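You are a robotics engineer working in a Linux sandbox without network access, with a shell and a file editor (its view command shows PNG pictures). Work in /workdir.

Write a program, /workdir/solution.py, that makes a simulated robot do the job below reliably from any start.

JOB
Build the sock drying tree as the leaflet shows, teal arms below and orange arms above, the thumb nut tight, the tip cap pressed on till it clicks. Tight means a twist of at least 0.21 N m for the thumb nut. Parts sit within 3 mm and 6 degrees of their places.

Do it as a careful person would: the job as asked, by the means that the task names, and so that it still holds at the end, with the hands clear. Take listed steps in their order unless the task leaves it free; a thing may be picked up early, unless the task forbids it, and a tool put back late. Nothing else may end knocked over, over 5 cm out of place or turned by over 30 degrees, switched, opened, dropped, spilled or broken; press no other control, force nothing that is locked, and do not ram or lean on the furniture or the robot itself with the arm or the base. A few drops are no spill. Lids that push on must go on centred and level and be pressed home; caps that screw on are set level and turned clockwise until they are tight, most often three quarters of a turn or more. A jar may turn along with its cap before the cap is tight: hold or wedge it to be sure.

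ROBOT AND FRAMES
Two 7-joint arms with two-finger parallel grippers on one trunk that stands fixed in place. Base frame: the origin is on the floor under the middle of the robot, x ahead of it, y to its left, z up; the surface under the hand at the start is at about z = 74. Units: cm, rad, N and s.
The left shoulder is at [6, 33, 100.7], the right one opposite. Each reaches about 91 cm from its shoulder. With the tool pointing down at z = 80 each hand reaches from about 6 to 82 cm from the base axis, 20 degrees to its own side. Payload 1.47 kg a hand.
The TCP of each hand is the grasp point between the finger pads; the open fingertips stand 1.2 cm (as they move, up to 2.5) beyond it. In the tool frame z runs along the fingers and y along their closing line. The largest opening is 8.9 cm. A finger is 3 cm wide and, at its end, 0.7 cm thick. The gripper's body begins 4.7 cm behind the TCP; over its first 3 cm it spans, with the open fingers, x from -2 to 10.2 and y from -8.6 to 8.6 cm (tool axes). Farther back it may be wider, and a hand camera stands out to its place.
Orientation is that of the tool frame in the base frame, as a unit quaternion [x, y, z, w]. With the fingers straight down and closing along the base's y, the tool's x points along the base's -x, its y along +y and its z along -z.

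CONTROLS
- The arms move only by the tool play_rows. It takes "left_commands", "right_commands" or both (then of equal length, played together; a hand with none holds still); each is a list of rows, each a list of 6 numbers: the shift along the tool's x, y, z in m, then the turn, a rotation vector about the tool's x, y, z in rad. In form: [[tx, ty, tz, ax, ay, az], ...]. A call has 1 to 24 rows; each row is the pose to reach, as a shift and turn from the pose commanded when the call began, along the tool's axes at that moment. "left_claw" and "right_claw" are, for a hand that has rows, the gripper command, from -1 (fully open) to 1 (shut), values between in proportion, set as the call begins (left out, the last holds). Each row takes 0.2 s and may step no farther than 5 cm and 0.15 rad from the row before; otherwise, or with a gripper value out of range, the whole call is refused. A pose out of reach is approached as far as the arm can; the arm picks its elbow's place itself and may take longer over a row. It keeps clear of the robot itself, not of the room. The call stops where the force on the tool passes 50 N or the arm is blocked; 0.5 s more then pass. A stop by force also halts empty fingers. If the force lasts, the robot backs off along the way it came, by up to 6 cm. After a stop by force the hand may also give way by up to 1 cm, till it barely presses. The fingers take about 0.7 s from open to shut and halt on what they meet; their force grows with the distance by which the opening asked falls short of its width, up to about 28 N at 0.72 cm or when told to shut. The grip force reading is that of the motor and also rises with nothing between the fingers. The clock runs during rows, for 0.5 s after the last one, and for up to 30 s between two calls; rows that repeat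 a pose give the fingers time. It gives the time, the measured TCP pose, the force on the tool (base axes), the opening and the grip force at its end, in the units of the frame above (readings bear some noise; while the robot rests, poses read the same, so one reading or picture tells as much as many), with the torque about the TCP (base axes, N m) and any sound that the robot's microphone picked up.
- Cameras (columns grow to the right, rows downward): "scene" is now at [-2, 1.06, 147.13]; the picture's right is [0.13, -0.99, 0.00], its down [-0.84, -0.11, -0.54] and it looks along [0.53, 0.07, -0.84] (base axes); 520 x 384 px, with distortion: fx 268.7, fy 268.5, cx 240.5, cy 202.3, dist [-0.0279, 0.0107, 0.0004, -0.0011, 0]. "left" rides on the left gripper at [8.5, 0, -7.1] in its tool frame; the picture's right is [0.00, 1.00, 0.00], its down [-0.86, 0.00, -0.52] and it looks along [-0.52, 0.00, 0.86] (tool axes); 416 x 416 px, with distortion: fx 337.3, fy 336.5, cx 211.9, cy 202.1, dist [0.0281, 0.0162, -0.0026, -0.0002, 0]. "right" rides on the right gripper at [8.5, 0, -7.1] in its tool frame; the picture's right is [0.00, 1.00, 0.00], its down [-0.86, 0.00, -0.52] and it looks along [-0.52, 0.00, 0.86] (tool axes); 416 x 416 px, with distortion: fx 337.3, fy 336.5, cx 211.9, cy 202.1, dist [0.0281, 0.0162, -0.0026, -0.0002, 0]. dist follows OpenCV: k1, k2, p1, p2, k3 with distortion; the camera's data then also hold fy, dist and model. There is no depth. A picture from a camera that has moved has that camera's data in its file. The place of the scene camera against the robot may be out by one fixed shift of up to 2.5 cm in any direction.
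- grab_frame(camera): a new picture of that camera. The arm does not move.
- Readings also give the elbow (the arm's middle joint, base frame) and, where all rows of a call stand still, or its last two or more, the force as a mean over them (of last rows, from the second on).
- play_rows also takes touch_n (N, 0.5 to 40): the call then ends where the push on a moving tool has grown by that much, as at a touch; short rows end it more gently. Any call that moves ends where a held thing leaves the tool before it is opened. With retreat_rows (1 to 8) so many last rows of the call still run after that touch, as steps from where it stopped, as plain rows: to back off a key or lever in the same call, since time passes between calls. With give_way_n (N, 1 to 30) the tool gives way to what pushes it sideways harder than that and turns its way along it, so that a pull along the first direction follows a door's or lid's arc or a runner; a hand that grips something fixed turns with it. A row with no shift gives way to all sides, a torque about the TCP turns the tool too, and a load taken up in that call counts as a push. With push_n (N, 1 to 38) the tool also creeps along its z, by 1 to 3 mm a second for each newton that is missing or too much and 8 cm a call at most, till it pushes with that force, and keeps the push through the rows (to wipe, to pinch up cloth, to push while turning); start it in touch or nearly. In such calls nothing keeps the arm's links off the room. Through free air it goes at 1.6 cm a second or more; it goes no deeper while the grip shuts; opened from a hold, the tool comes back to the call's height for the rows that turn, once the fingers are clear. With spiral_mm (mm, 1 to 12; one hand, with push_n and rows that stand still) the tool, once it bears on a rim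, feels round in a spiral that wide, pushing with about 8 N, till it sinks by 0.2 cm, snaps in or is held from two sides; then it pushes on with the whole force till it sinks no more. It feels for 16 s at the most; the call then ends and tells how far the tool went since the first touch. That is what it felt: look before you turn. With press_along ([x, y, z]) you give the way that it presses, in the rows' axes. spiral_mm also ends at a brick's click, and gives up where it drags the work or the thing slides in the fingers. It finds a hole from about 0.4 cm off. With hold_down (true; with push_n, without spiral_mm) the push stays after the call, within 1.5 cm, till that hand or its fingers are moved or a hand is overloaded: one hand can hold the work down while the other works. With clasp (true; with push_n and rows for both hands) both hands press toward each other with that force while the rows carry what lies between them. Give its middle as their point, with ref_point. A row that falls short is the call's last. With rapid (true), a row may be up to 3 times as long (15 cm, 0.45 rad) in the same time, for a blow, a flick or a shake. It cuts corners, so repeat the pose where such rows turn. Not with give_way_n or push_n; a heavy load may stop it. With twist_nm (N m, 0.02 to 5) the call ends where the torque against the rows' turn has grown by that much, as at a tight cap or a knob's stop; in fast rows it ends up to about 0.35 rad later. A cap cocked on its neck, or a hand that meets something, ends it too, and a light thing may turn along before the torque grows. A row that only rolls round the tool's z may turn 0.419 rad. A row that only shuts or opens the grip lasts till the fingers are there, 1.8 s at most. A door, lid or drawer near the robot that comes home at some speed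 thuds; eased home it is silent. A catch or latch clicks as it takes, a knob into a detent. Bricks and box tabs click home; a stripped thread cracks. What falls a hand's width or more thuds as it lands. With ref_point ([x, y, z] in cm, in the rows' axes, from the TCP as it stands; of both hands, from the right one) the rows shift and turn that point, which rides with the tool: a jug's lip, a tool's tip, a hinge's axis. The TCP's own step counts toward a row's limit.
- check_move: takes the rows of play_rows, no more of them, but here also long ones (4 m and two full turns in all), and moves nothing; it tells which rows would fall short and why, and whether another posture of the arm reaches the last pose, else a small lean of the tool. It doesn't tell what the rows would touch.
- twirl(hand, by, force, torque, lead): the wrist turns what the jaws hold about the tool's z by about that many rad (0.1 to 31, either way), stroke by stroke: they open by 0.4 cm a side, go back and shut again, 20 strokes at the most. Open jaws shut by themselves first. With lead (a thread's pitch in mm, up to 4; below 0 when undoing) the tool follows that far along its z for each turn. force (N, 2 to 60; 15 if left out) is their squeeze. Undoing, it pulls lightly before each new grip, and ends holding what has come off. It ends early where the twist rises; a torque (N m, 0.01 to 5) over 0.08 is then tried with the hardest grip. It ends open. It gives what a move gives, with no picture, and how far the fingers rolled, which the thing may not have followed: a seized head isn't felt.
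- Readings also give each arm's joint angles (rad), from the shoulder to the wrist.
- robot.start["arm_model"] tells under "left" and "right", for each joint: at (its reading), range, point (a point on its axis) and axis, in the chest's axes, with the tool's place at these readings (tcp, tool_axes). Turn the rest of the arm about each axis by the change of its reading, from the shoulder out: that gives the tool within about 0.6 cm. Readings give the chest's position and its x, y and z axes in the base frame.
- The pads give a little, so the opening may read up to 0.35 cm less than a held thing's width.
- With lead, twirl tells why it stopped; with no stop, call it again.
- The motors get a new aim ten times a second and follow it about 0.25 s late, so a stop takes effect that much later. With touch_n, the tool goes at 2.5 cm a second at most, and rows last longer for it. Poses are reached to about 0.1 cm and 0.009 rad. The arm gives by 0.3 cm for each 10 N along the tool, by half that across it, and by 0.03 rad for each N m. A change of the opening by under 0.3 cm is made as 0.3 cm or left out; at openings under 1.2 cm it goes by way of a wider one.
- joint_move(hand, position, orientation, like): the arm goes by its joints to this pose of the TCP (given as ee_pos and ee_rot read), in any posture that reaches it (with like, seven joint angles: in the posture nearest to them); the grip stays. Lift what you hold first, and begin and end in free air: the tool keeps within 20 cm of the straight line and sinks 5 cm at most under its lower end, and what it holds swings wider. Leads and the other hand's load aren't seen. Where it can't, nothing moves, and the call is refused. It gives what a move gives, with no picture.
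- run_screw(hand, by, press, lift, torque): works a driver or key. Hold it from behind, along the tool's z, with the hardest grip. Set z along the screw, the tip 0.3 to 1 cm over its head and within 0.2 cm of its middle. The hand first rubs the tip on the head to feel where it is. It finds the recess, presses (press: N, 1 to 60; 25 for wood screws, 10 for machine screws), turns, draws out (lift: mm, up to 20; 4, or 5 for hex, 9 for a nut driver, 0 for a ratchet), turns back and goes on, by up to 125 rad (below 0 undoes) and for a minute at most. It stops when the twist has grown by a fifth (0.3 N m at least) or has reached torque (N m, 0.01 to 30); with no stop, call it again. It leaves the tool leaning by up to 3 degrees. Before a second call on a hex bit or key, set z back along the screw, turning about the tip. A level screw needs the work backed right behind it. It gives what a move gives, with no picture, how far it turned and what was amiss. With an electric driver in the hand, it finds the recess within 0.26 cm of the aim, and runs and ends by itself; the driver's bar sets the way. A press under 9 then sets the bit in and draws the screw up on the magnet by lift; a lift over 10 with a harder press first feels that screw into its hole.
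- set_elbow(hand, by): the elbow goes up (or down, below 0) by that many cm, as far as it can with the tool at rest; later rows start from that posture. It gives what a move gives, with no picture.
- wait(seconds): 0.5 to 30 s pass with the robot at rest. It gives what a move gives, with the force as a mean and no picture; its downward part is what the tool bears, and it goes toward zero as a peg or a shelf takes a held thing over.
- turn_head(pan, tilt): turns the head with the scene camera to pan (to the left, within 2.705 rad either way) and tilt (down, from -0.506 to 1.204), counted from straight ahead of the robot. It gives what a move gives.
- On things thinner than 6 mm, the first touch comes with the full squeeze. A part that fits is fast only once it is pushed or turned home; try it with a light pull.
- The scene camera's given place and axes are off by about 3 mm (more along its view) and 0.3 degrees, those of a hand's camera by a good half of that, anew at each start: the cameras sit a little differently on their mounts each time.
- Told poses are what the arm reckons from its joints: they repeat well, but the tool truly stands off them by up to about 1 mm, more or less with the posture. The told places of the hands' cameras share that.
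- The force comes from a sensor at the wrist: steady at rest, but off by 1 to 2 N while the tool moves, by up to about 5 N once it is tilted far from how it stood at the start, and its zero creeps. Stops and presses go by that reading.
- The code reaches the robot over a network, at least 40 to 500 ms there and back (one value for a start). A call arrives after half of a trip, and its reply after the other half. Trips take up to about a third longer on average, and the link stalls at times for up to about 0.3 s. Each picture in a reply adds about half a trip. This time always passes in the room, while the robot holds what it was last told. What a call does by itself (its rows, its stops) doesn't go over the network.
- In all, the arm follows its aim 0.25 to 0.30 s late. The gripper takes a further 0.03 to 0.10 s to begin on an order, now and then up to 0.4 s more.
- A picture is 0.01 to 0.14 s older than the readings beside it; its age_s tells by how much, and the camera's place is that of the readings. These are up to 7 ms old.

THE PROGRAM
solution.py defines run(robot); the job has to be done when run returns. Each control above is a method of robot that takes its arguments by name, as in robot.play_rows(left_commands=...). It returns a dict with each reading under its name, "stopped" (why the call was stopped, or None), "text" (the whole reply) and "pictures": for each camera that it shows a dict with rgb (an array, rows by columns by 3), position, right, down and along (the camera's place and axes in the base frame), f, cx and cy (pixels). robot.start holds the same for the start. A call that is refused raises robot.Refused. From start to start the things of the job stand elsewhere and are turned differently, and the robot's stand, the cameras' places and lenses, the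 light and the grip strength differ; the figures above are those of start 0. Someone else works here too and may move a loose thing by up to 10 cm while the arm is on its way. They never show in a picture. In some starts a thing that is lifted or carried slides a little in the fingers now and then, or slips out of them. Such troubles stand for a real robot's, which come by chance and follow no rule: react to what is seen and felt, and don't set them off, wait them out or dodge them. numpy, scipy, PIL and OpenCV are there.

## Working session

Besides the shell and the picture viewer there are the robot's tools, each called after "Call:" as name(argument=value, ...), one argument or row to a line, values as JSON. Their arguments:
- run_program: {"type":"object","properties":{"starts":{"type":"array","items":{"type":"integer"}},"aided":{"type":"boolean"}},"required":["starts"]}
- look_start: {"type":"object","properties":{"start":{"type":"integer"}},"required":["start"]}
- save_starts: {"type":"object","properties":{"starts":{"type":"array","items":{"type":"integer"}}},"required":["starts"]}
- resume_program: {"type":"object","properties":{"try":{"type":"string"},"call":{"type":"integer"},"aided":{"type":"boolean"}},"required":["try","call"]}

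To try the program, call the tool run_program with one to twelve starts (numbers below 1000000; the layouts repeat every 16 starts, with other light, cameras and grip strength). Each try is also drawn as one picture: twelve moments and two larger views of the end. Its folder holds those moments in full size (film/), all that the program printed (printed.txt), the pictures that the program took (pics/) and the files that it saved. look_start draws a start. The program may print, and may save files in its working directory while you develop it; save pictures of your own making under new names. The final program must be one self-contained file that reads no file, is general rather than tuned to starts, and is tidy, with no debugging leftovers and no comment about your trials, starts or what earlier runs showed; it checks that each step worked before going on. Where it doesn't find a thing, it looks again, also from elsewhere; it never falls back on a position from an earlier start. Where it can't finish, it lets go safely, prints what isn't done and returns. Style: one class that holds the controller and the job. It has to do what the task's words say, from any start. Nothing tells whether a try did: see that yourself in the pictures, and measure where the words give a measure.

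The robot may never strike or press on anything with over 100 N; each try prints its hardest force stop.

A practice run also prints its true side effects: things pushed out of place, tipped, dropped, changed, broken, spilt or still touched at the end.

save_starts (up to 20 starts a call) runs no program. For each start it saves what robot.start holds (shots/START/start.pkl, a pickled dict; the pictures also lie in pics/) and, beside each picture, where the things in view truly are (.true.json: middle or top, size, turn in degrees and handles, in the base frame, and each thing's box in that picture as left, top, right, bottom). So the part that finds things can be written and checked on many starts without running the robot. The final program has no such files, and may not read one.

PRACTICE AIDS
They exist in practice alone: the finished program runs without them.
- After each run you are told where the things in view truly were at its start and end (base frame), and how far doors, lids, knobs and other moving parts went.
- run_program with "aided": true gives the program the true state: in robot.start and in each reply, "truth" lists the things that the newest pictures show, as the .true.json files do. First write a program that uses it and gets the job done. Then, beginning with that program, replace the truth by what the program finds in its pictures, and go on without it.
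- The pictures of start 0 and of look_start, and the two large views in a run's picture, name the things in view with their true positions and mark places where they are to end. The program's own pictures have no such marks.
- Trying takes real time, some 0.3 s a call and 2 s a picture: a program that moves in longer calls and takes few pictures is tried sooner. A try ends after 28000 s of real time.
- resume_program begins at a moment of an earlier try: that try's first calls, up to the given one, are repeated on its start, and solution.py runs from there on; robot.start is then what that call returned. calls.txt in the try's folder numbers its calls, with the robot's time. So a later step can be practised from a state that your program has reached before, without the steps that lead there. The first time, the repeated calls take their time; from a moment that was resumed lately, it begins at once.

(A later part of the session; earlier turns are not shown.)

```bash
cd /workdir && cat src/f_build.py
```

```text
    # ----------------------------------------------------------------- fitting

    def line_up(self, hand, part):
        """Holds the part over its way in, by what the cameras show; tells whether it does."""
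        for measured in (False, True):
            over = pose(Z * 2) @ self.entry(part, self.stand @ part.seat)
            if not self.travel(hand, over @ inverse(part.grip)) or not self.holds(hand):
                return False
            if self.track_stand([self.check_grip(hand, from_side=part.shape.kind == "arm")]) or measured:
                break
            self.follow_stand(hand)
        seat = self.stand @ part.seat
        if not self.holds(hand) or self.held_way(hand, [seat]) is None or not part.grip_known and len(part.misses) < 4:
            return False
        needed = min(self.descent(part, seat), LEAD_IN)
        return self.trim(hand, self.entry(part, seat) @ inverse(part.grip)) and self.arm_depth(hand, needed) == needed

    def sink(self, hand, caught, depth, pace):
        """Lowers the hand by depth, feeling for the hole if it stops about where the part should catch; tells whether it got down."""
        start, level, enough = self.aim[hand], self.tool(hand)[2, 3], max(caught, depth - 0.5)

        def sunk():
            return level - self.tool(hand)[2, 3]

        self.line(hand, pose(-Z * min(depth, caught + 0.2)) @ start, pace, touch_n=3)
        self.note("touch", caught=caught, depth=depth, first=sunk())
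        if sunk() < 0.35:
            return False
        for attempt in range(3):
            if attempt:
                self.play(hand, [self.aim[hand]] * 2, push_n=2.5, spiral_mm=4, press_along=(-self.aim[hand][2, :3]).tolist())
                self.note("spiral", got=self.tool(hand)[:3, 3] - start[:3, 3], why=self.reply["stopped"])
            if self.holds(hand) and sunk() > caught:
                self.shift(hand, -Z * (depth - sunk()), 0.25, touch_n=6)
                self.note("sink", got=self.tool(hand)[:3, 3] - start[:3, 3], force=self.force(hand))
            if not self.holds(hand) or sunk() > min(enough, caught + 0.6):
                break
        return self.holds(hand) and sunk() > enough

    def slide_in(self, hand, part, seat):
        """Lowers a part over the pole, or an arm's peg into its socket, as far as the hand can go."""
        travel = self.descent(part, seat)
        if part.shape.kind == "arm":
            return self.sink(hand, 1.0, travel, 0.15)
        if part.shape.kind == "nut":
            return self.sink(hand, 1.6, travel, 0.15)
        if part.shape.kind == "cap":
            return self.sink(hand, 1.2, travel - 0.15, 0.15)
        depth = self.arm_depth(hand, self.lowest(self.aim[hand], hand_balls(self.gap(hand) + 0.5), self.world(hand), travel))
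        return self.sink(hand, min(depth - 0.25, LEAD_IN - 0.5), depth, 0.25)

    def confirm(self, hand, part):
        """Looks for the part at its seat, or higher up on the pole; tells whether it sits where it should."""
        self.set_gap(hand, WIDEST)
        views = [self.look(hand)]
        for heading in (90, 20, None):
            views[-1].load = placed(part.shape.solids, part.pose)
            if not self.track_stand(views[-1:]) and len(views) == 2:
                self.follow_stand(hand)
            views[-1].load, seat = [], self.stand @ part.seat
            if part.shape.kind == "arm":
                guesses = [seat @ spin(Z, a) @ spin(Y, b) for a in (0, -3, 3, -6, 6) for b in (3, 0, 7, 12, -6)]
                spread = [0.08, 0.08, 0.1, 1, 3, 3]
            else:
                guesses = [pose(Z * up) @ seat for up in np.arange(0, self.entry(part, seat)[2, 3] - seat[2, 3], 0.3)]
                spread = [0.06, 0.06, 0.3, 2, 2, 3]
            result = best_fit(views, part.shape, guesses, spread, self.screens(part))
            filled, _, _ = coverage(views, [evidence(view, part.shape.colour, []) for view in views], part.shape, result.pose)
            seen = result.match > 0.6 and result.count > 20 and filled > (0.5 if len(views) > 1 else 0.7)
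            self.note("confirm", step=step_between(seat, result.pose), match=result.match, count=result.count, filled=filled)
            if seen and sits_at(result.pose, seat):
                part.pose = result.pose
                return True
            view = heading and self.view_of(hand, self.middle(part), 22, SIDE[hand] * heading, 45)
            views += [view] if view else []
        part.pose = result.pose if seen else None
        return False

    def install(self, hand, part, seat):
        """Brings the held part to its seat and lets go; tells whether it sits there."""
        part.seat = inverse(self.stand) @ seat
        tried = []
        for _ in range(4):
            ready, seat = self.line_up(hand, part), self.stand @ part.seat
            if ready and self.slide_in(hand, part, seat):
                self.let_go(hand, seat)
                if part.shape.kind == "nut":
                    self.run_down(part, THREAD_LENGTH)
                return self.confirm(hand, part)
            if not self.holds(hand):
                return False
            if ready:
                self.shift(hand, Z * (self.entry(part, seat)[2, 3] - (self.aim[hand] @ part.grip)[2, 3]), 0.5)
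                continue
            tried.append(seat)
            seat = self.held_way(hand, [t for t in self.seats(part) if all(apart(t, other)[1] > 20 for other in tried)])
            if seat is None:
                break
            part.seat = inverse(self.stand) @ seat
        if self.holds(hand):
            self.put_down(hand)
        return False

    def hands_by_nearness(self):
        return sorted(SIDE, key=lambda hand: np.linalg.norm(self.aim[hand][:3, 3] - self.stand[:3, 3]))

    def arms(self, colour):
        return [part for part in self.fitted() if part.name == colour + " arm"]

    def sideways(self, arms, lead=0.0):
        """How far the middle of each arm lies to the left of its seat, with the seats turned anticlockwise by lead degrees."""
        return np.array([apply(inverse(self.stand @ spin(Z, lead) @ arm.seat), self.middle(arm))[1] for arm in arms])

    def measure_arms(self):
        """Measures the fitted arms from above, and gives those that aren't there any more.

        Once there are upper arms, the lower ones tell how far the foot has turned on the board.
        """
        hand, lower, upper, gone = self.hands_by_nearness()[0], self.arms("teal"), self.arms("orange"), []
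        self.park(OTHER[hand])
        self.set_gap(hand, WIDEST)
        target = np.array([*self.stand[:2, 3], (upper or lower)[0].pose[2, 3]])
        views = [self.view_of(hand, target, 34, SIDE[hand] * heading, 18) for heading in (20, 110)]
        views = [view for view in views if view is not None]
        if not views or not self.track_stand(views):
            self.follow_stand(hand)
        for arm in upper + lower if views else []:
            guesses = [arm.pose @ spin(Z, a) for a in (0, -3, 3, -6, 6, -9, 9, -12)]
            result = best_fit(views, arm.shape, guesses, [0.1, 0.1, 0.1, 1, 3, 3], self.screens(arm))
            filled, seen, _ = coverage(views, [evidence(view, arm.shape.colour, []) for view in views], arm.shape, result.pose)
            self.note("arm", match=result.match, filled=filled, step=step_between(self.stand @ arm.seat, result.pose))
            if result.match > 0.5:
                arm.pose = result.pose
            elif seen > 2 and filled < 0.5:
                gone.append(arm)
        if upper:
            radius = np.linalg.norm(self.middle(lower[0])[:2] - self.stand[:2, 3])
            self.stand = self.stand @ spin(Z, math.degrees(np.median(self.sideways(lower)) / radius))
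            self.note("foot", heading=heading_of(self.stand))
        return gone

    def straighten(self, colour, lead):
        """Nips the arms of this colour until they point straight out, or lead degrees anticlockwise of that; gives those that are gone."""
        arms = self.arms(colour)
        for tries_left in range(6, -1, -1):
            gone = [arm for arm in self.measure_arms() if arm.shape.colour == colour]
            errors = self.sideways(arms, lead)
            self.note("sides", errors=errors)
            if gone or not tries_left or abs(errors.mean()) < 0.09 and np.abs(errors).max() < 0.17:
                return gone
            worst = np.abs(errors).argmax()
            self.nip(arms[worst], self.stand @ spin(Z, lead) @ arms[worst].seat, abs(errors[worst]))

    def nip(self, arm, seat, error):
        """Turns a fitted arm, which lies so far to one side, into line with its seat by shutting the fingers on it."""
        arm.pose = seat @ spin(Y, math.degrees(step_between(seat, arm.pose)[4]))
        plan = self.plan(arm, [seat])
        if plan is not None:
            plan.gap += 2 * error
            self.park(OTHER[plan.hand])
            self.set_gap(plan.hand, plan.gap)
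            tool = arm.pose @ plan.grasp.tool
            if self.travel(plan.hand, tool @ pose(-Z * 5)) and self.close_on(plan.hand, tool, plan):
                self.set_gap(plan.hand, plan.gap)
                self.back_off(plan.hand)
            else:
                arm.misses.append((plan.hand, tool))
            self.set_gap(plan.hand, WIDEST)

    def reach_top(self, level, gap):
        """Takes a hand, pointing straight down with this opening, to this height on the pole's axis; gives that hand."""
        options = [pose([*self.stand[:2, 3], level], turn(Z, heading) @ DOWN) for heading in range(0, 360, 30)]
        for hand in self.hands_by_nearness():
            self.park(OTHER[hand])
            self.set_gap(hand, gap)
            postures = [self.easy_posture(hand, pose(Z * 3) @ t) for t in options]
            for _, k in sorted((strain(q), k) for k, q in enumerate(postures) if q is not None):
                if self.travel(hand, pose(Z * 3) @ options[k]) and self.trim(hand, options[k]):
                    return hand
        raise RuntimeError("the top of the pole is out of reach")

    def wrist_room(self, hand):
        """How far the wrist may roll anticlockwise and clockwise."""
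        joints = self.joints(hand)
        tool, _, axes = self.forward(hand, joints)
        angle = joints[6] * np.sign(axes[6] @ tool[:3, 2])
        return -2.6 - angle, 2.6 - angle

    def twist(self, hand):
        return self.reply[hand + "_wrist_torque"][2]

    def reach_nut(self, nut, above=0.0):
        """Sets a hand's open fingers round the nut, which is so far above its seat; gives that hand."""
        return self.reach_top((self.stand @ nut.seat)[2, 3] + above + fingertip(nut.shape.width) - 0.35, NUT_GAP)

    def run_down(self, nut, above):
        """Turns the nut, which sits on its thread so far above its seat, down until it is snug."""
        hand = self.reach_nut(nut, above)
        end = self.aim[hand][2, 3] - above
        for _ in range(14):
            self.roll(hand, self.wrist_room(hand)[0])
            self.set_gap(hand, 0)
            left = max(0, self.aim[hand][2, 3] - end)
            self.roll(hand, self.wrist_room(hand)[1], min(THREAD_PITCH, left), twist_nm=0.1)
            snug = self.reply["stopped"] and left < 0.3
            self.note("stroke", left=left, twist=self.twist(hand), force=self.force(hand), why=self.reply["stopped"])
            self.set_gap(hand, NUT_GAP)
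            if snug:
                break
        self.back_off(hand)

    def turn_tight(self, nut):
        """Turns the snug nut slowly until it bears more than the twist asked for."""
        hand = self.reach_nut(nut)
        for attempt in range(8):
            self.roll(hand, self.wrist_room(hand)[0] + 1 + 0.25 * attempt)
            self.set_gap(hand, 0)
            self.send(hand, [[0, 0, 0, 0, 0, 0.08 * k] for k in range(1, 22)], twist_nm=TIGHT + 0.04)
            self.note("turned", why=self.reply["stopped"])
            self.set_gap(hand, NUT_GAP)
            self.twist_borne = self.try_twist(hand)
            self.set_gap(hand, NUT_GAP)
            if self.twist_borne > TIGHT + 0.035:
                break
        self.back_off(hand)

    def slacken(self, nut):
        hand = self.reach_nut(nut)
        self.roll(hand, self.wrist_room(hand)[0] + 2.6)
        self.set_gap(hand, 0)
        self.send(hand, [[0, 0, 0, 0, 0, -0.08 * k] for k in range(1, 10)])
        self.twist_borne = 0.0
        self.set_gap(hand, NUT_GAP)
        self.back_off(hand)

    def tighten(self, nut):
        """Tightens the snug nut. It takes the upper arms along, so they are set straight first and measured afterwards."""
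        for tries_left in range(2, -1, -1):
            self.straighten("orange", LATE_DRAG)
            self.turn_tight(nut)
            self.measure_arms()
            self.note("final sides", errors=self.sideways(self.arms("orange")), lower=self.sideways(self.arms("teal")))
            if not tries_left or np.abs(self.sideways(self.arms("orange"))).max() < 0.24:
                return
            self.slacken(nut)

    def try_twist(self, hand):
        """Grips and turns little by little; gives the most twist that the nut bore."""
        zero, twists = self.twist(hand), [0.0]
        self.set_gap(hand, 0)
        while len(twists) < 10 and max(twists) < TIGHT + 0.06:
            self.roll(hand, 0.06)
            twists.append(self.twist(hand) - zero)
        self.note("twists", twists=twists, zero=zero)
        return max(twists)

    def press_home(self, cap):
        """Presses the cap, which sits on the stud, with shut fingertips until it clicks; tells whether it is still there."""
        hand = self.reach_top((self.stand @ cap.seat)[2, 3] + cap.shape.height / 2 + fingertip(0) + 0.9, 0)
        self.shift(hand, -Z * 1.5, 0.15, touch_n=3)
        for force in (12, 20, 28, 38, 38):
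            if self.clicks == 0:
                self.play(hand, [self.aim[hand]] * 8, push_n=force, give_way_n=2)
                self.note("push", force=self.force(hand), at=self.tool(hand)[:3, 3], clicks=self.clicks)
        self.play(hand, [self.aim[hand]] * 8, push_n=1, give_way_n=2)
        self.shift(hand, Z * 4, 1.0)
        return self.confirm(hand, cap)

    # --------------------------------------------------------------------- job

    def choose(self, name):
        """The loose part of this name to take next: first one that is caught in the tree, then one on its side, which needs the most room there."""
        def known():
            return [part for part in self.loose() if part.name == name and part.pose is not None]

        if self.missing() or not known():
            self.look_again()
        return min(known(), default=None, key=lambda part: (self.middle(part)[2] < BOARD_TOP + 9, len(part.misses) // 2, abs(part.pose[2, 2]) > 0.7,
                                                           np.linalg.norm(self.middle(part) - self.stand[:3, 3])))

    def make_room(self, part):
        """Moves aside a loose part that lies next to this one."""
        middle = self.middle(part)
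        others = [other for other in self.loose() if other is not part and other.pose is not None]
        for other in sorted(others, key=lambda other: np.linalg.norm(self.middle(other) - middle))[:2]:
            views = other.pose is not None and np.linalg.norm(self.middle(other) - middle) < 12 and self.inspect(other)
            if views and self.set_aside(other, views):
                return

    def clear_shadow(self):
        """Moves the parts that would lie under the lower arms out to where a hand can get at them."""
        arms = stack([solid for a in (0, 90) for solid in placed([block([-14.5, -0.5, -5], [14.5, 0.5, 10])], self.stand @ spin(Z, a))])
        for part in self.loose():
            if part.name != "teal arm" and part.pose is not None and clearance(np.array([[*self.middle(part), 2.0]]), arms) < 4:
                views = self.inspect(part)
                if views:
                    self.set_aside(part, views)

    def in_place(self, part):
        """Tells whether a part that counts as loose sits at a seat after all. A nut on its thread is turned down first."""
        if part.seat is None:
            return False
        seat = self.stand @ part.seat
        above = part.pose[2, 3] - seat[2, 3]
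        if part.shape.kind == "nut" and self.on_pole(part.pose) and above < THREAD_LENGTH + 0.3:
            self.run_down(part, max(0, above))
            return self.confirm(self.hands_by_nearness()[0], part)
        return any(sits_at(part.pose, t) for t in self.seats(part) if apart(t, seat)[0] < 1)

    def add(self, name):
        """Puts a part of this name in its place in the tree."""
        for _ in range(14):
            part = self.choose(name)
            views = part and self.inspect(part)
            if views and (self.in_place(part) or (plan := self.fetch(part, views)) and self.install(plan.hand, part, plan.seat)):
                part.fitted = True
                return part
        raise RuntimeError(f"the {name} could not be fitted")

    def add_cap(self):
        cap, self.clicks = self.parts[-1], 0
        for _ in range(3):
            if not cap.fitted:
                self.add(cap.name)
            cap.fitted = self.press_home(cap)
            if cap.fitted and self.clicks:
                return

    def add_arms(self, colour, lead):
        """Fills the four sockets of a hub with the arms of its colour."""
        for _ in range(4):
            while len(self.arms(colour)) < 4:
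                self.add(colour + " arm")
            gone = self.straighten(colour, lead)
            if not gone:
                return
            for arm in gone:
                arm.fitted, arm.pose = False, None
        raise RuntimeError(f"the {colour} arms do not stay in their hub")

    def build(self):
        self.survey()
        self.add("long spacer")
        self.add("teal hub")
        self.clear_shadow()
        self.add_arms("teal", 0)
        self.add("lock disc")
        self.add("short spacer")
        self.add("orange hub")
        self.add_arms("orange", EARLY_DRAG + LATE_DRAG)
        self.add("lock disc")
        self.tighten(self.add("thumb nut"))
        self.add_cap()

    def finish(self):
        """Lets go of anything still held, takes the hands away and tells what isn't done."""
        for hand in SIDE:
            if self.holds(hand):
                self.put_down(hand)
        for hand in SIDE:
            self.park(hand)
        undone = STEPS[len(self.fitted()):]
        if self.twist_borne < TIGHT:
            undone.append("tightening the thumb nut")
        if "tip cap" not in undone and not self.clicks:
            undone.append("clicking the tip cap home")
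        print("Not done: " + ", ".join(undone) if undone else "The tree is built.")

    def note(self, tag, **values):
        pass
```

```bash
cd /workdir && cat src/b_vision.py
```

```text
# ------------------------------------------------------------------ vision

def make_view(picture):
    axes = np.array([picture[key] for key in ("right", "down", "along")], float).T
    told = pose(picture["position"], Rotation.from_matrix(axes).as_matrix())
    return Record(told=told, frame=told, focus=np.array([picture["f"], picture.get("fy", picture["f"])]),
                  centre=np.array([picture["cx"], picture["cy"]]), bend=np.array(picture.get("dist", np.zeros(5)), float),
                  image=cv2.GaussianBlur(np.asarray(picture["rgb"], np.float32), (0, 0), 0.6), fingers=[], load=[], hand=None)


def project(view, points):
    q = apply(inverse(view.frame), points)
    depth = np.maximum(q[..., 2], 0.5)
    x, y = q[..., 0] / depth, q[..., 1] / depth
    k1, k2, p1, p2, k3 = view.bend
    r2 = np.minimum(x * x + y * y, 2.0)
    gain = 1 + r2 * (k1 + r2 * (k2 + r2 * k3))
    bent = [x * gain + 2 * p1 * x * y + p2 * (r2 + 2 * x * x), y * gain + 2 * p2 * x * y + p1 * (r2 + 2 * y * y)]
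    return np.stack(bent, -1) * view.focus + view.centre


def inside(view, pixels, border=0):
    return ((pixels > border) & (pixels < np.array(view.image.shape[1::-1]) - 1 - border)).all(-1)


def sample(image, pixels):
    pixels = pixels.astype(np.float32)
    return cv2.remap(image, pixels[..., 0], pixels[..., 1], cv2.INTER_CUBIC, borderMode=cv2.BORDER_REPLICATE)


def contour(shape, eye):
    """The shape's edges and limbs that the eye sees: points, tangents, outward normals, and which are outline."""
    p, tangent, a, b, bevel = np.split(shape.edges, [3, 6, 9, 12], axis=1)
    sight = unit(eye - p)
    facing_a, facing_b = (a * sight).sum(1), (b * sight).sum(1)
    outline = facing_a * facing_b < 0
    normal = unit(np.cross(tangent, sight))
    normal *= np.where((normal * np.where(outline[:, None], a + b, b)).sum(1) < 0, -1, 1)[:, None]
    p = p + bevel * np.where(outline[:, None], normal, unit(a + b))
    keep = outline | ((facing_a > 0.1) & (facing_b > 0.1) & (bevel[:, 0] == 0))
    keep &= np.abs((tangent * sight).sum(1)) < 0.93
    keep[keep] = ~hidden((p + 0.06 * unit(a + b))[keep], eye, shape.solids)
    pieces = [[column[keep] for column in (p, tangent, normal, outline)]]
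    r, z, nr, nz = shape.profile.T
    cosine = (r * nr + (z - eye[2]) * nz) / (nr * max(math.hypot(eye[0], eye[1]), 1e-6))
    ok = np.abs(cosine) < 1
    for sign in (-1, 1):
        angle = math.atan2(eye[1], eye[0]) + sign * np.arccos(cosine[ok])
        out = np.stack([np.cos(angle), np.sin(angle), 0 * angle], 1)
        q, m = out * r[ok, None] + Z * z[ok, None], out * nr[ok, None] + Z * nz[ok, None]
        pieces.append([q, unit(np.cross(m, eye - q)), m, np.ones(len(q), bool)])
    return [np.concatenate(column) for column in zip(*pieces)]


def expected_edges(view, shape, t, screens):
    """Where the picture should show the edges of the shape at pose t."""
    eye = view.frame[:3, 3]
    p, tangent, out, outline = contour(shape, apply(inverse(t), eye))
    pixels = project(view, apply(t, p))
    along = unit(project(view, apply(t, p + 0.01 * tangent)) - pixels)
    normal = along[:, ::-1] * [1, -1]
    normal *= np.sign(((project(view, apply(t, p + 0.01 * out)) - pixels) * normal).sum(1))[:, None]
    ok = inside(view, pixels, 4)
    ok[ok] = ~hidden(apply(t, p[ok]), eye, [*view.fingers, *view.load, *screens])
    return Record(points=p[ok], pixels=pixels[ok], along=along[ok], normal=normal[ok], outline=outline[ok])


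def find_edges(view, shape, t, reach, screens):
    """Adds to the expected edges how far off, in pixels, the picture's edges lie, and how clear they are."""
    e = expected_edges(view, shape, t, screens)
    e.offset = e.weight = np.zeros(0)
    if len(e.points):
        s = np.arange(-reach - 1, reach + 1.1, 0.5)
        line = e.pixels[:, None] + s[None, :, None] * e.normal[:, None]
        profile = sum(sample(view.image, line + k * e.along[:, None]) for k in (-1, 0, 1)) / 3
        slope = np.linalg.norm(profile[:, 2:] - profile[:, :-2], axis=2)
        peaks = (slope[:, 1:-1] >= slope[:, 2:]) & (slope[:, 1:-1] > slope[:, :-2])
        score = peaks * slope[:, 1:-1] * np.exp(-(s[2:-2] / reach) ** 2)
        k, rows = score.argmax(1) + 1, np.arange(len(score))
        before, top, after = slope[rows, k - 1], slope[rows, k], slope[rows, k + 1]
        e.weight = np.clip((top - 2) / 8, 0, 1) * (score.max(1) > 0)
        e.offset = np.where(e.weight > 0, s[k + 1] + 0.25 * (before - after) / np.minimum(before - 2 * top + after, -1e-9), 0)
    return e


def fit(views, shape, guess, spread, reaches=(6, 4, 3, 2, 1.5), screens=(), mount_spread=(1e-6, 1e-6), about=None):
    """Fits the shape's edges to the views.

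    spread tells how far the guess may be off (cm, degrees), along and about its own axes or those of the pose about.
    mount_spread tells the same of the views' camera on its mount, which is then fitted too.
    """
    spread = np.concatenate([spread[:3], np.radians(spread[3:]), [mount_spread[0]] * 3, [math.radians(mount_spread[1])] * 3,
                             [0.025] * 3 * len(views)])
    about = guess if about is None else about
    x, frames, local = np.zeros(len(spread)), [v.frame for v in views], np.linalg.solve(about, guess)
    for reach in reaches:
        axes = about @ step_pose(x[:6])
        t = axes @ local
        rows, found = [], []
        for k, (view, frame) in enumerate(zip(views, frames)):
            shift = slice(12 + 3 * k, 15 + 3 * k)
            view.frame = pose(x[shift]) @ frame @ step_pose(x[6:12])
            e = find_edges(view, shape, t, reach, screens)
            world = apply(t, e.points)
            slope = np.stack([((project(view, world + 0.01 * axis) - e.pixels) * e.normal).sum(1) / 0.01 for axis in (X, Y, Z)], 1)
            own, seen = slope @ axes[:3, :3], slope @ view.frame[:3, :3]
            row = np.zeros((len(world), len(x)))
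            row[:, :12] = np.hstack([own, np.cross(apply(local, e.points), own), -seen,
                                     -np.cross(apply(inverse(view.frame), world), seen)])
            row[:, shift] = -slope
            e.tolerance = np.maximum(0.7, 0.03 * view.focus[0] / np.linalg.norm(world - view.frame[:3, 3], axis=1))
            rows.append(row)
            found.append(e)
            view.frame = frame
        jacobian = np.vstack(rows)
        offset, weight, tolerance = (np.concatenate([getattr(e, key) for e in found]) for key in ("offset", "weight", "tolerance"))
        change = np.zeros(len(x))
        for scale in (reach / 1.5, reach / 3, reach / 5, reach / 5):
            trust = weight / (1 + ((offset - jacobian @ change) / scale) ** 2) / max(0.6, reach / 3) ** 2
            normal = jacobian.T @ (jacobian * trust[:, None]) + np.diag(spread ** -2)
            change = np.linalg.solve(normal, jacobian.T @ (trust * offset) - x / spread ** 2)
        x += change
    agree = (weight > 0.15) & (np.abs(offset - jacobian @ change) < tolerance)
    return Record(pose=about @ step_pose(x[:6]) @ local, mount=step_pose(x[6:12]), count=len(agree),
                  match=agree.sum() / max(len(agree), 1), error=np.sqrt(np.diag(np.linalg.inv(normal))[:6]))


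def best_fit(views, shape, guesses, spread, screens=(), about=None):
    """The best of the fits that start from the few most promising guesses."""
    def promise(t):
        edges = [find_edges(view, shape, t, 5, screens) for view in views]
        return sum((e.weight / (1 + (e.offset / 2.5) ** 2)).sum() for e in edges) / (10 + sum(len(e.weight) for e in edges))

    starts = [guesses[0], *sorted(guesses[1:], key=promise)[-4:]]
    results = [fit(views, shape, t, spread, (8, 6, 4, 3, 2, 1.5), screens, about=about) for t in starts]
    return max(results, key=lambda result: result.match + 0.04 * (result is results[0]))


def find_foot(view):
    """The rough place of the foot, a grey disc on the wooden board, or None."""
    xs, ys = np.arange(15, 80, 0.5), np.arange(-45, 45, 0.5)
    grid = np.stack([*np.meshgrid(xs, ys, indexing="ij"), np.full((len(xs), len(ys)), BOARD_TOP + 1.5)], -1)
    pixels = project(view, grid)
    colour = np.log(sample(view.image, pixels).clip(0) + 5)
    warmth = (colour[..., 0] - colour[..., 2]) * inside(view, pixels)
    radius = np.hypot(*np.mgrid[-13:13.1:0.5, -13:13.1:0.5])
    disc, around = radius < 8, (radius > 9) & (radius < 12.5)
    score = cv2.filter2D(warmth, -1, around / around.sum() - disc / disc.sum(), borderType=cv2.BORDER_REPLICATE)
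    best = np.unravel_index(score.argmax(), score.shape)
    return np.array([*grid[best][:2], BOARD_TOP]) if score[best] > 0.25 else None


# Each tint is a stretch in the plane of log(red / green) and log(blue / green).
TINTS = {"teal": ((-1.4, 0.0), (-0.36, 0.03)), "table": ((-0.33, -0.14), (-0.2, -0.2)), "neutral": ((-0.05, 0.08), (0.05, -0.07)),
         "wood": ((0.05, -0.3), (0.34, -0.5)), "orange": ((0.52, -0.5), (0.7, -1.2)), "yellow": ((0.18, -0.8), (0.27, -1.4))}
CUBE = np.array(list(itertools.product((-1, 1), repeat=3)))
CAN = np.array([[math.cos(a), math.sin(a), z] for a in np.arange(20) * math.pi / 10 for z in (-1, 1)])


def sort_colours(view, white):
    """Gives the view a mask for each colour."""
    colour = np.log((cv2.GaussianBlur(view.image, (0, 0), 0.6) + 1) / (white + 1)).astype(np.float32)
    tint, light = colour[..., [0, 2]] - colour[..., 1:2], colour.mean(-1)
    distances = []
    for a, b in np.array(list(TINTS.values()), np.float32):
        along = (((tint - a) @ (b - a)) / ((b - a) @ (b - a))).clip(0, 1)
        distances.append(((tint - a - along[..., None] * (b - a)) ** 2).sum(-1))
    nearest = np.argmin(distances, 0)
    view.masks = {name: nearest == k for k, name in enumerate(TINTS)}
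    red, blue, glare = tint[..., 0], tint[..., 1], light > -0.6
    view.masks["orange"] |= glare & (red > 0.22) & (red + blue > 0.11)
    view.masks["teal"] |= glare & (red < -0.17) & (blue > 0.2 * red)
    neutral = view.masks["neutral"]
    view.masks.update(white=neutral & (light > -1.1), grey=neutral & (light > -1.5), black=neutral & (light < -0.55))


def silhouette(view, solids, grow=0.0):
    mask = np.zeros(view.image.shape[:2], np.uint8)
    for s in solids:
        pixels = project(view, apply(s.frame, (CAN if s.round else CUBE) * (s.half + grow)))
        cv2.fillConvexPoly(mask, cv2.convexHull(np.round(pixels * 8).astype(np.int32)), 1, shift=3)
    return mask > 0


def evidence(view, colour, screens):
    """An image that is 1 where the colour shows, -1 where another does, and 0 where known things stand."""
    return np.where(view.masks[colour], 1, -1).astype(np.int8) * ~silhouette(view, [*view.fingers, *view.load, *screens], 0.15)


def votes(views, images, points):
    """The sum of the evidence for each point, and the number of views that see it."""
    total, count = np.zeros((2, *points.shape[:-1]), np.float32)
    for view, image in zip(views, images):
        pixels = project(view, points)
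        ok = inside(view, pixels)
        column, row = np.round(pixels[ok]).astype(int).T
        total[ok] += image[row, column]
        count[ok] += image[row, column] != 0
    return total, count


def coverage(views, images, shape, t):
    """How much of the shape's outline is filled with its colour, how much is seen (cm2), and how much colour lies around."""
    filled = seen = spilt = around = 1e-6
    for view, image in zip(views, images):
        area = (np.linalg.norm(t[:3, 3] - view.frame[:3, 3]) / view.focus[0]) ** 2
        solids = placed(shape.solids, t)
        body, whole = silhouette(view, solids[:2], -0.06), silhouette(view, solids, 0.15)
        rim, clips = image[silhouette(view, solids[:2], 0.6) & ~whole], image[whole & ~body]
        filled += area * ((image[body] > 0).sum() + 0.25 * (clips > 0).sum())
        seen += area * ((image[body] != 0).sum() + 0.1 * (clips != 0).sum())
        spilt, around = spilt + area * (rim > 0).sum(), around + area * (rim != 0).sum()
    return filled / seen, seen, spilt / around


def floor_plan(views, images, low, high, floor):
    """Seen from above between two corners: the places, and how surely the colour stands on the floor at each."""
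    xs, ys, zs = np.arange(low[0], high[0], 0.4), np.arange(low[1], high[1], 0.4), floor + np.arange(0.5, 5.6, 0.6)
    grid = np.stack(np.meshgrid(xs, ys, zs, indexing="ij"), -1).astype(np.float32)
    total, count = votes(views, images, grid)
    return grid[:, :, 0, :2], (total / (count + 0.6)).max(2).clip(0)


def footprints(places, plan, length, width, count):
    """The likeliest middles and headings of a bar in the plan, or of a disc if it has no length."""
    reach = round((max(length, width) / 2 + 1.2) / 0.4)
    u, v = np.mgrid[-reach:reach + 1, -reach:reach + 1] * 0.4
    headings, scores = np.arange(0, 180, 5 if length else 180), []
    for a in np.radians(headings):
        along, across = np.abs(u * math.cos(a) + v * math.sin(a)), np.abs(v * math.cos(a) - u * math.sin(a))
        outside = np.maximum(along - length / 2, across - width / 2) if length else np.hypot(u, v) - width / 2
        body, rim = (0.5 - outside / 0.4).clip(0, 1), (outside > 0.4) & (outside < 1.2)
        scores.append(cv2.filter2D(plan, -1, body / body.sum() - 0.8 * rim / rim.sum(), borderType=cv2.BORDER_CONSTANT))
    best, heading, found = np.max(scores, 0), headings[np.argmax(scores, 0)], []
    while len(found) < count and best.max() > 0.15:
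        cell = np.unravel_index(best.argmax(), best.shape)
        found.append((places[cell], heading[cell]))
        best[np.linalg.norm(places - places[cell], axis=2) < 2.0] = 0
    return found


def look_alikes(shape, t):
    """Poses in which the shape has much the same outline as at pose t."""
    if shape.kind == "arm":
        middle = pose([shape.length / 2 - 0.38, 0, 0.4])
        return [t @ middle @ spin(Z, a) @ spin(X, b) @ inverse(middle) for a in (0, 180) for b in (0, 90, 180, 270)]
    if shape.kind == "hub":
        return [t @ spin(Z, a) for a in range(0, 90, 15)]
    if shape.kind == "cap":
        turns = [(0, 0), (0, 180), *((a, 90) for a in range(0, 360, 30))]
        return [t] + [pose(apply(t, -Z * low), turn(Z, a) @ turn(X, b)) @ pose(Z * low) for a, b in turns for low in (0, 0.17, 0.34)]
    return [t]


def resting_poses(shape, floor, places, plan):
    """For each likely place in the plan, the poses in which the shape may rest there."""
    if shape.kind == "arm":
        ways = look_alikes(shape, pose([0.38 - shape.length / 2, 0, -0.4]))
        for place, heading in footprints(places, plan, shape.length, 1.1, 3):
            yield [pose([*place, z], turn(Z, heading) @ turn(Y, pitch)) @ way
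                   for z in floor + np.arange(0.5, 5.6, 0.4) for pitch in range(-42, 43, 7) for way in ways]
        return
    leans = [np.eye(3)] + [turn(turn(Z, a) @ X, lean) for lean in (14, 25, 37) for a in range(0, 360, 45)]
    for place, _ in footprints(places, plan, 0, shape.width, 3):
        yield [pose([*place, floor + z + shape.height / 2], lean) for z in (0, 0.7, 1.2, 2.0, 2.8)
               for lean in (leans if shape.height < 2 else leans[:1])]
    if shape.height > 1:
        for place, heading in footprints(places, plan, shape.height, shape.width, 2):
            yield [pose([*place, floor + z + shape.width / 2], turn(Z, heading) @ turn(Y, 90)) for z in (0, 1.2, 2.4)]


def likelihood(views, images, shape, t, ground):
    """Near 1 if the shape at pose t matches its colour in the views and rests on the ground."""
    filled, seen, spilt = coverage(views, images, shape, t)
    gap = clearance(moved(shape.balls, t), ground)
    sunk, afloat, overturned = np.clip(-gap - 0.3, 0, 0.8), np.clip(gap - 0.3, 0, 0.5), t[2, 2] < -0.7
    return (filled - spilt) * min(1, seen / 2) - 0.5 * sunk - 0.3 * afloat - 0.08 * overturned


def peg_shows(view, shape, t, screens):
    """Above 0 if the view shows the bar's own tint where an arm at pose t has its peg, below 0 if it shows the background."""
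    eye = view.frame[:3, 3]
    facing = unit(apply(inverse(t @ shape.solids[0].frame), eye))[1]
    side, screens = np.sign(facing), [*view.fingers, *view.load, *screens, *placed(shape.solids[:1], t)]

    def tints(xs, y, zs, more=()):
        points = apply(t, list(itertools.product(xs, [side * y], zs)))
        pixels = project(view, points)
        return unit(sample(view.image, pixels[None])[0] + 3)[inside(view, pixels, 2) & ~hidden(points, eye, [*screens, *more])]

    flank = tints(np.linspace(0, shape.length - 0.8, 40), 0.5, [0.3])
    peg = tints([-0.2, 0, 0.2], 0.2, np.linspace(-0.3, -1.2, 7))
    around = tints(np.linspace(-1.1, 0.8, 9), 0.2, np.linspace(-0.3, -2.3, 9), placed([block([-0.55, -0.55, -1.6], [0.55, 0.55, 0])], t))
    if abs(facing) < 0.25 or min(len(flank), len(around)) < 6:
        return 0.0
    contrast = np.median(flank, 0) - np.median(around, 0)
    strength = contrast @ contrast + 1e-9
    alike = ((peg - np.median(around, 0)) @ contrast / strength).clip(0, 1)
    return (alike - 0.4).sum() / (len(peg) + 3) * strength / (strength + 0.0025)


def hole_shows(view, t):
    """Above 0 if the view shows a dark spot where a cap at pose t has its hole, below 0 if it shows one elsewhere on it."""
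    eye, light = apply(inverse(t), view.frame[:3, 3]), view.image[..., 0]
    size = math.ceil(1.2 * view.focus[0] / np.linalg.norm(eye))
    dark = light < 0.72 * cv2.morphologyEx(light, cv2.MORPH_CLOSE, cv2.getStructuringElement(cv2.MORPH_ELLIPSE, (size, size)))
    dark &= silhouette(view, placed([drum(0.7, -1.05, 0.7)], t))
    hole = silhouette(view, placed([drum(0.5, -1.1, -1.0)], t)) & (eye[2] < -1)
    return ((dark & hole).sum() - (dark & ~hole).sum()) / size ** 2


def best_views(views, images, points, count=5):
    """The few views that show the points best, from different sides."""
    total = [votes([view], [image], points)[1].mean() for view, image in zip(views, images)]
    lines = np.array([view.frame[:3, 3] - points.mean(0) for view in views])
    worth, chosen = np.array(total) / np.linalg.norm(lines, axis=1), []
    while len(chosen) < count and worth.max() > 0:
        chosen.append(worth.argmax())
        worth = worth * np.linalg.norm(unit(lines) - unit(lines[chosen[-1]]), axis=1).clip(0, 0.6)
    return [views[k] for k in chosen], [images[k] for k in chosen]


def search(views, shape, low, high, floor, screens, ground):
    """The best fit of the shape between two corners and just over the floor's height, or None if nothing looks like it.

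    The fit is sure if it matches well and, for an arm, shows at which end the peg is.
    """
    all_images = [evidence(view, shape.colour, screens) for view in views]
    core, found = shape.balls[shape.balls[:, 3] > 0.8 * shape.balls[:, 3].max(), :3], []

    def judge(guess, spread, reaches):
        result = fit(near, shape, guess, spread, reaches, screens)
        result.score = likelihood(near, images, shape, result.pose, ground) + 0.5 * result.match
        result.sure = result.score > 1.1 and result.error[:3].max() < 0.13
        if shape.kind == "cap":
            result.score += 0.5 * np.mean([hole_shows(view, result.pose) for view in near])
        return result

    for guesses in resting_poses(shape, floor, *floor_plan(views, all_images, low, high, floor)):
        total, count = votes(views, all_images, np.array([apply(t, core) for t in guesses]))
        guesses = [guesses[k] for k in np.argsort(-total.sum(1) / (count.sum(1) + len(core)))[:50]]
        near, images = best_views(views, all_images, apply(guesses[0], core))
        if not near:
            continue
        guesses.sort(key=lambda t: -likelihood(near, images, shape, t, ground))
        starts = guesses[:2] + [t for t in guesses[2:] if t[2, 2] > 0.999][:1]
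        rough = max((judge(t, [0.5, 0.5, 0.5, 6, 6, 6], (7, 5, 3, 2)) for t in starts), key=lambda r: r.score)
        if rough.score > 0.4:
            found += [judge(t, [0.3, 0.3, 0.3, 6, 6, 10], (4, 3, 2, 1.5)) for t in look_alikes(shape, rough.pose)]
        if any(result.score > 1.2 for result in found):
            break
    best = max((result for result in found if result.score > 0.8), key=lambda r: r.score, default=None)
    if best is None or shape.kind != "arm":
        return best
    near, images = best_views(views, all_images, apply(best.pose, core))
    found = [judge(t @ pose(X * shift), [0.3, 0.3, 0.3, 6, 6, 10], (4, 3, 2, 1.5))
             for t in (best.pose, best.pose @ pose(X * (shape.length - 0.76), turn(Z, 180))) for shift in (0, -0.4, 0.4, -0.8, 0.8, -1.2, 1.2)]
    for result in found:
        peg = sum(peg_shows(view, shape, result.pose, screens) for view in near)
        result.score, result.sure = result.score + 0.3 * peg, result.sure and peg > 0.15
    return max(found, key=lambda r: r.score)


def settled(shape, t):
    """The pose, made level where its roll is hard to see: on a round part that lies, and on an arm that seems to lean a little or to hold its clips in the air."""
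    if shape.kind in ("spacer", "cap") and abs(t[2, 2]) < 0.7:
        return t @ spin(Z, -math.degrees(math.atan2(t[2, 0], t[2, 1])))
    roll, bar = math.degrees(math.atan2(t[2, 1], t[2, 2])), shape.solids[0].frame
    if shape.kind == "arm" and (abs(roll) < 18 or 90 < abs(roll) < 105):
        return t @ bar @ spin(X, 90 * round(roll / 90) - roll) @ inverse(bar)
    return t


def find_leaflet(views, foot, screens):
    """The leaflet's pose, found by where it covers the table behind the board."""
    images = [evidence(view, "table", screens) for view in views]
    heights, widths = np.arange(2, 16, 2), np.linspace(-20, 20, 15)
    within, without = ([[0, y, -rim] for y in widths] + [[0, side * (21 + rim), z] for side in (1, -1) for z in heights] for rim in (-1, 1))
    points = apply(LEAFLET.lean, within + without)
    guesses = [pose([foot[0] + x, foot[1] + y, TABLE_TOP + 0.48], turn(Z, a))
               for x in range(17, 29) for y in range(-18, 19) for a in range(-12, 13, 3)]
    total = votes(views, images, np.array([apply(t, points) for t in guesses]))[0]
    guess = guesses[(total[:, len(within):].sum(1) - total[:, :len(within)].sum(1)).argmax()]
    return fit(views, LEAFLET, guess, [1, 1, 0.05, 0.05, 0.05, 2], (10, 6, 4, 2), screens).pose


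def tray_white(views, stand):
    """The colour in which these views show the foot's grey tray."""
    points = apply(stand, [turn(Z, a) @ [5, 0, 1] for a in range(0, 360, 10)])
    colours = [sample(view.image, pixels[None])[0][inside(view, pixels)] for view in views for pixels in [project(view, points)]]
    return np.median(np.vstack(colours), 0)
```

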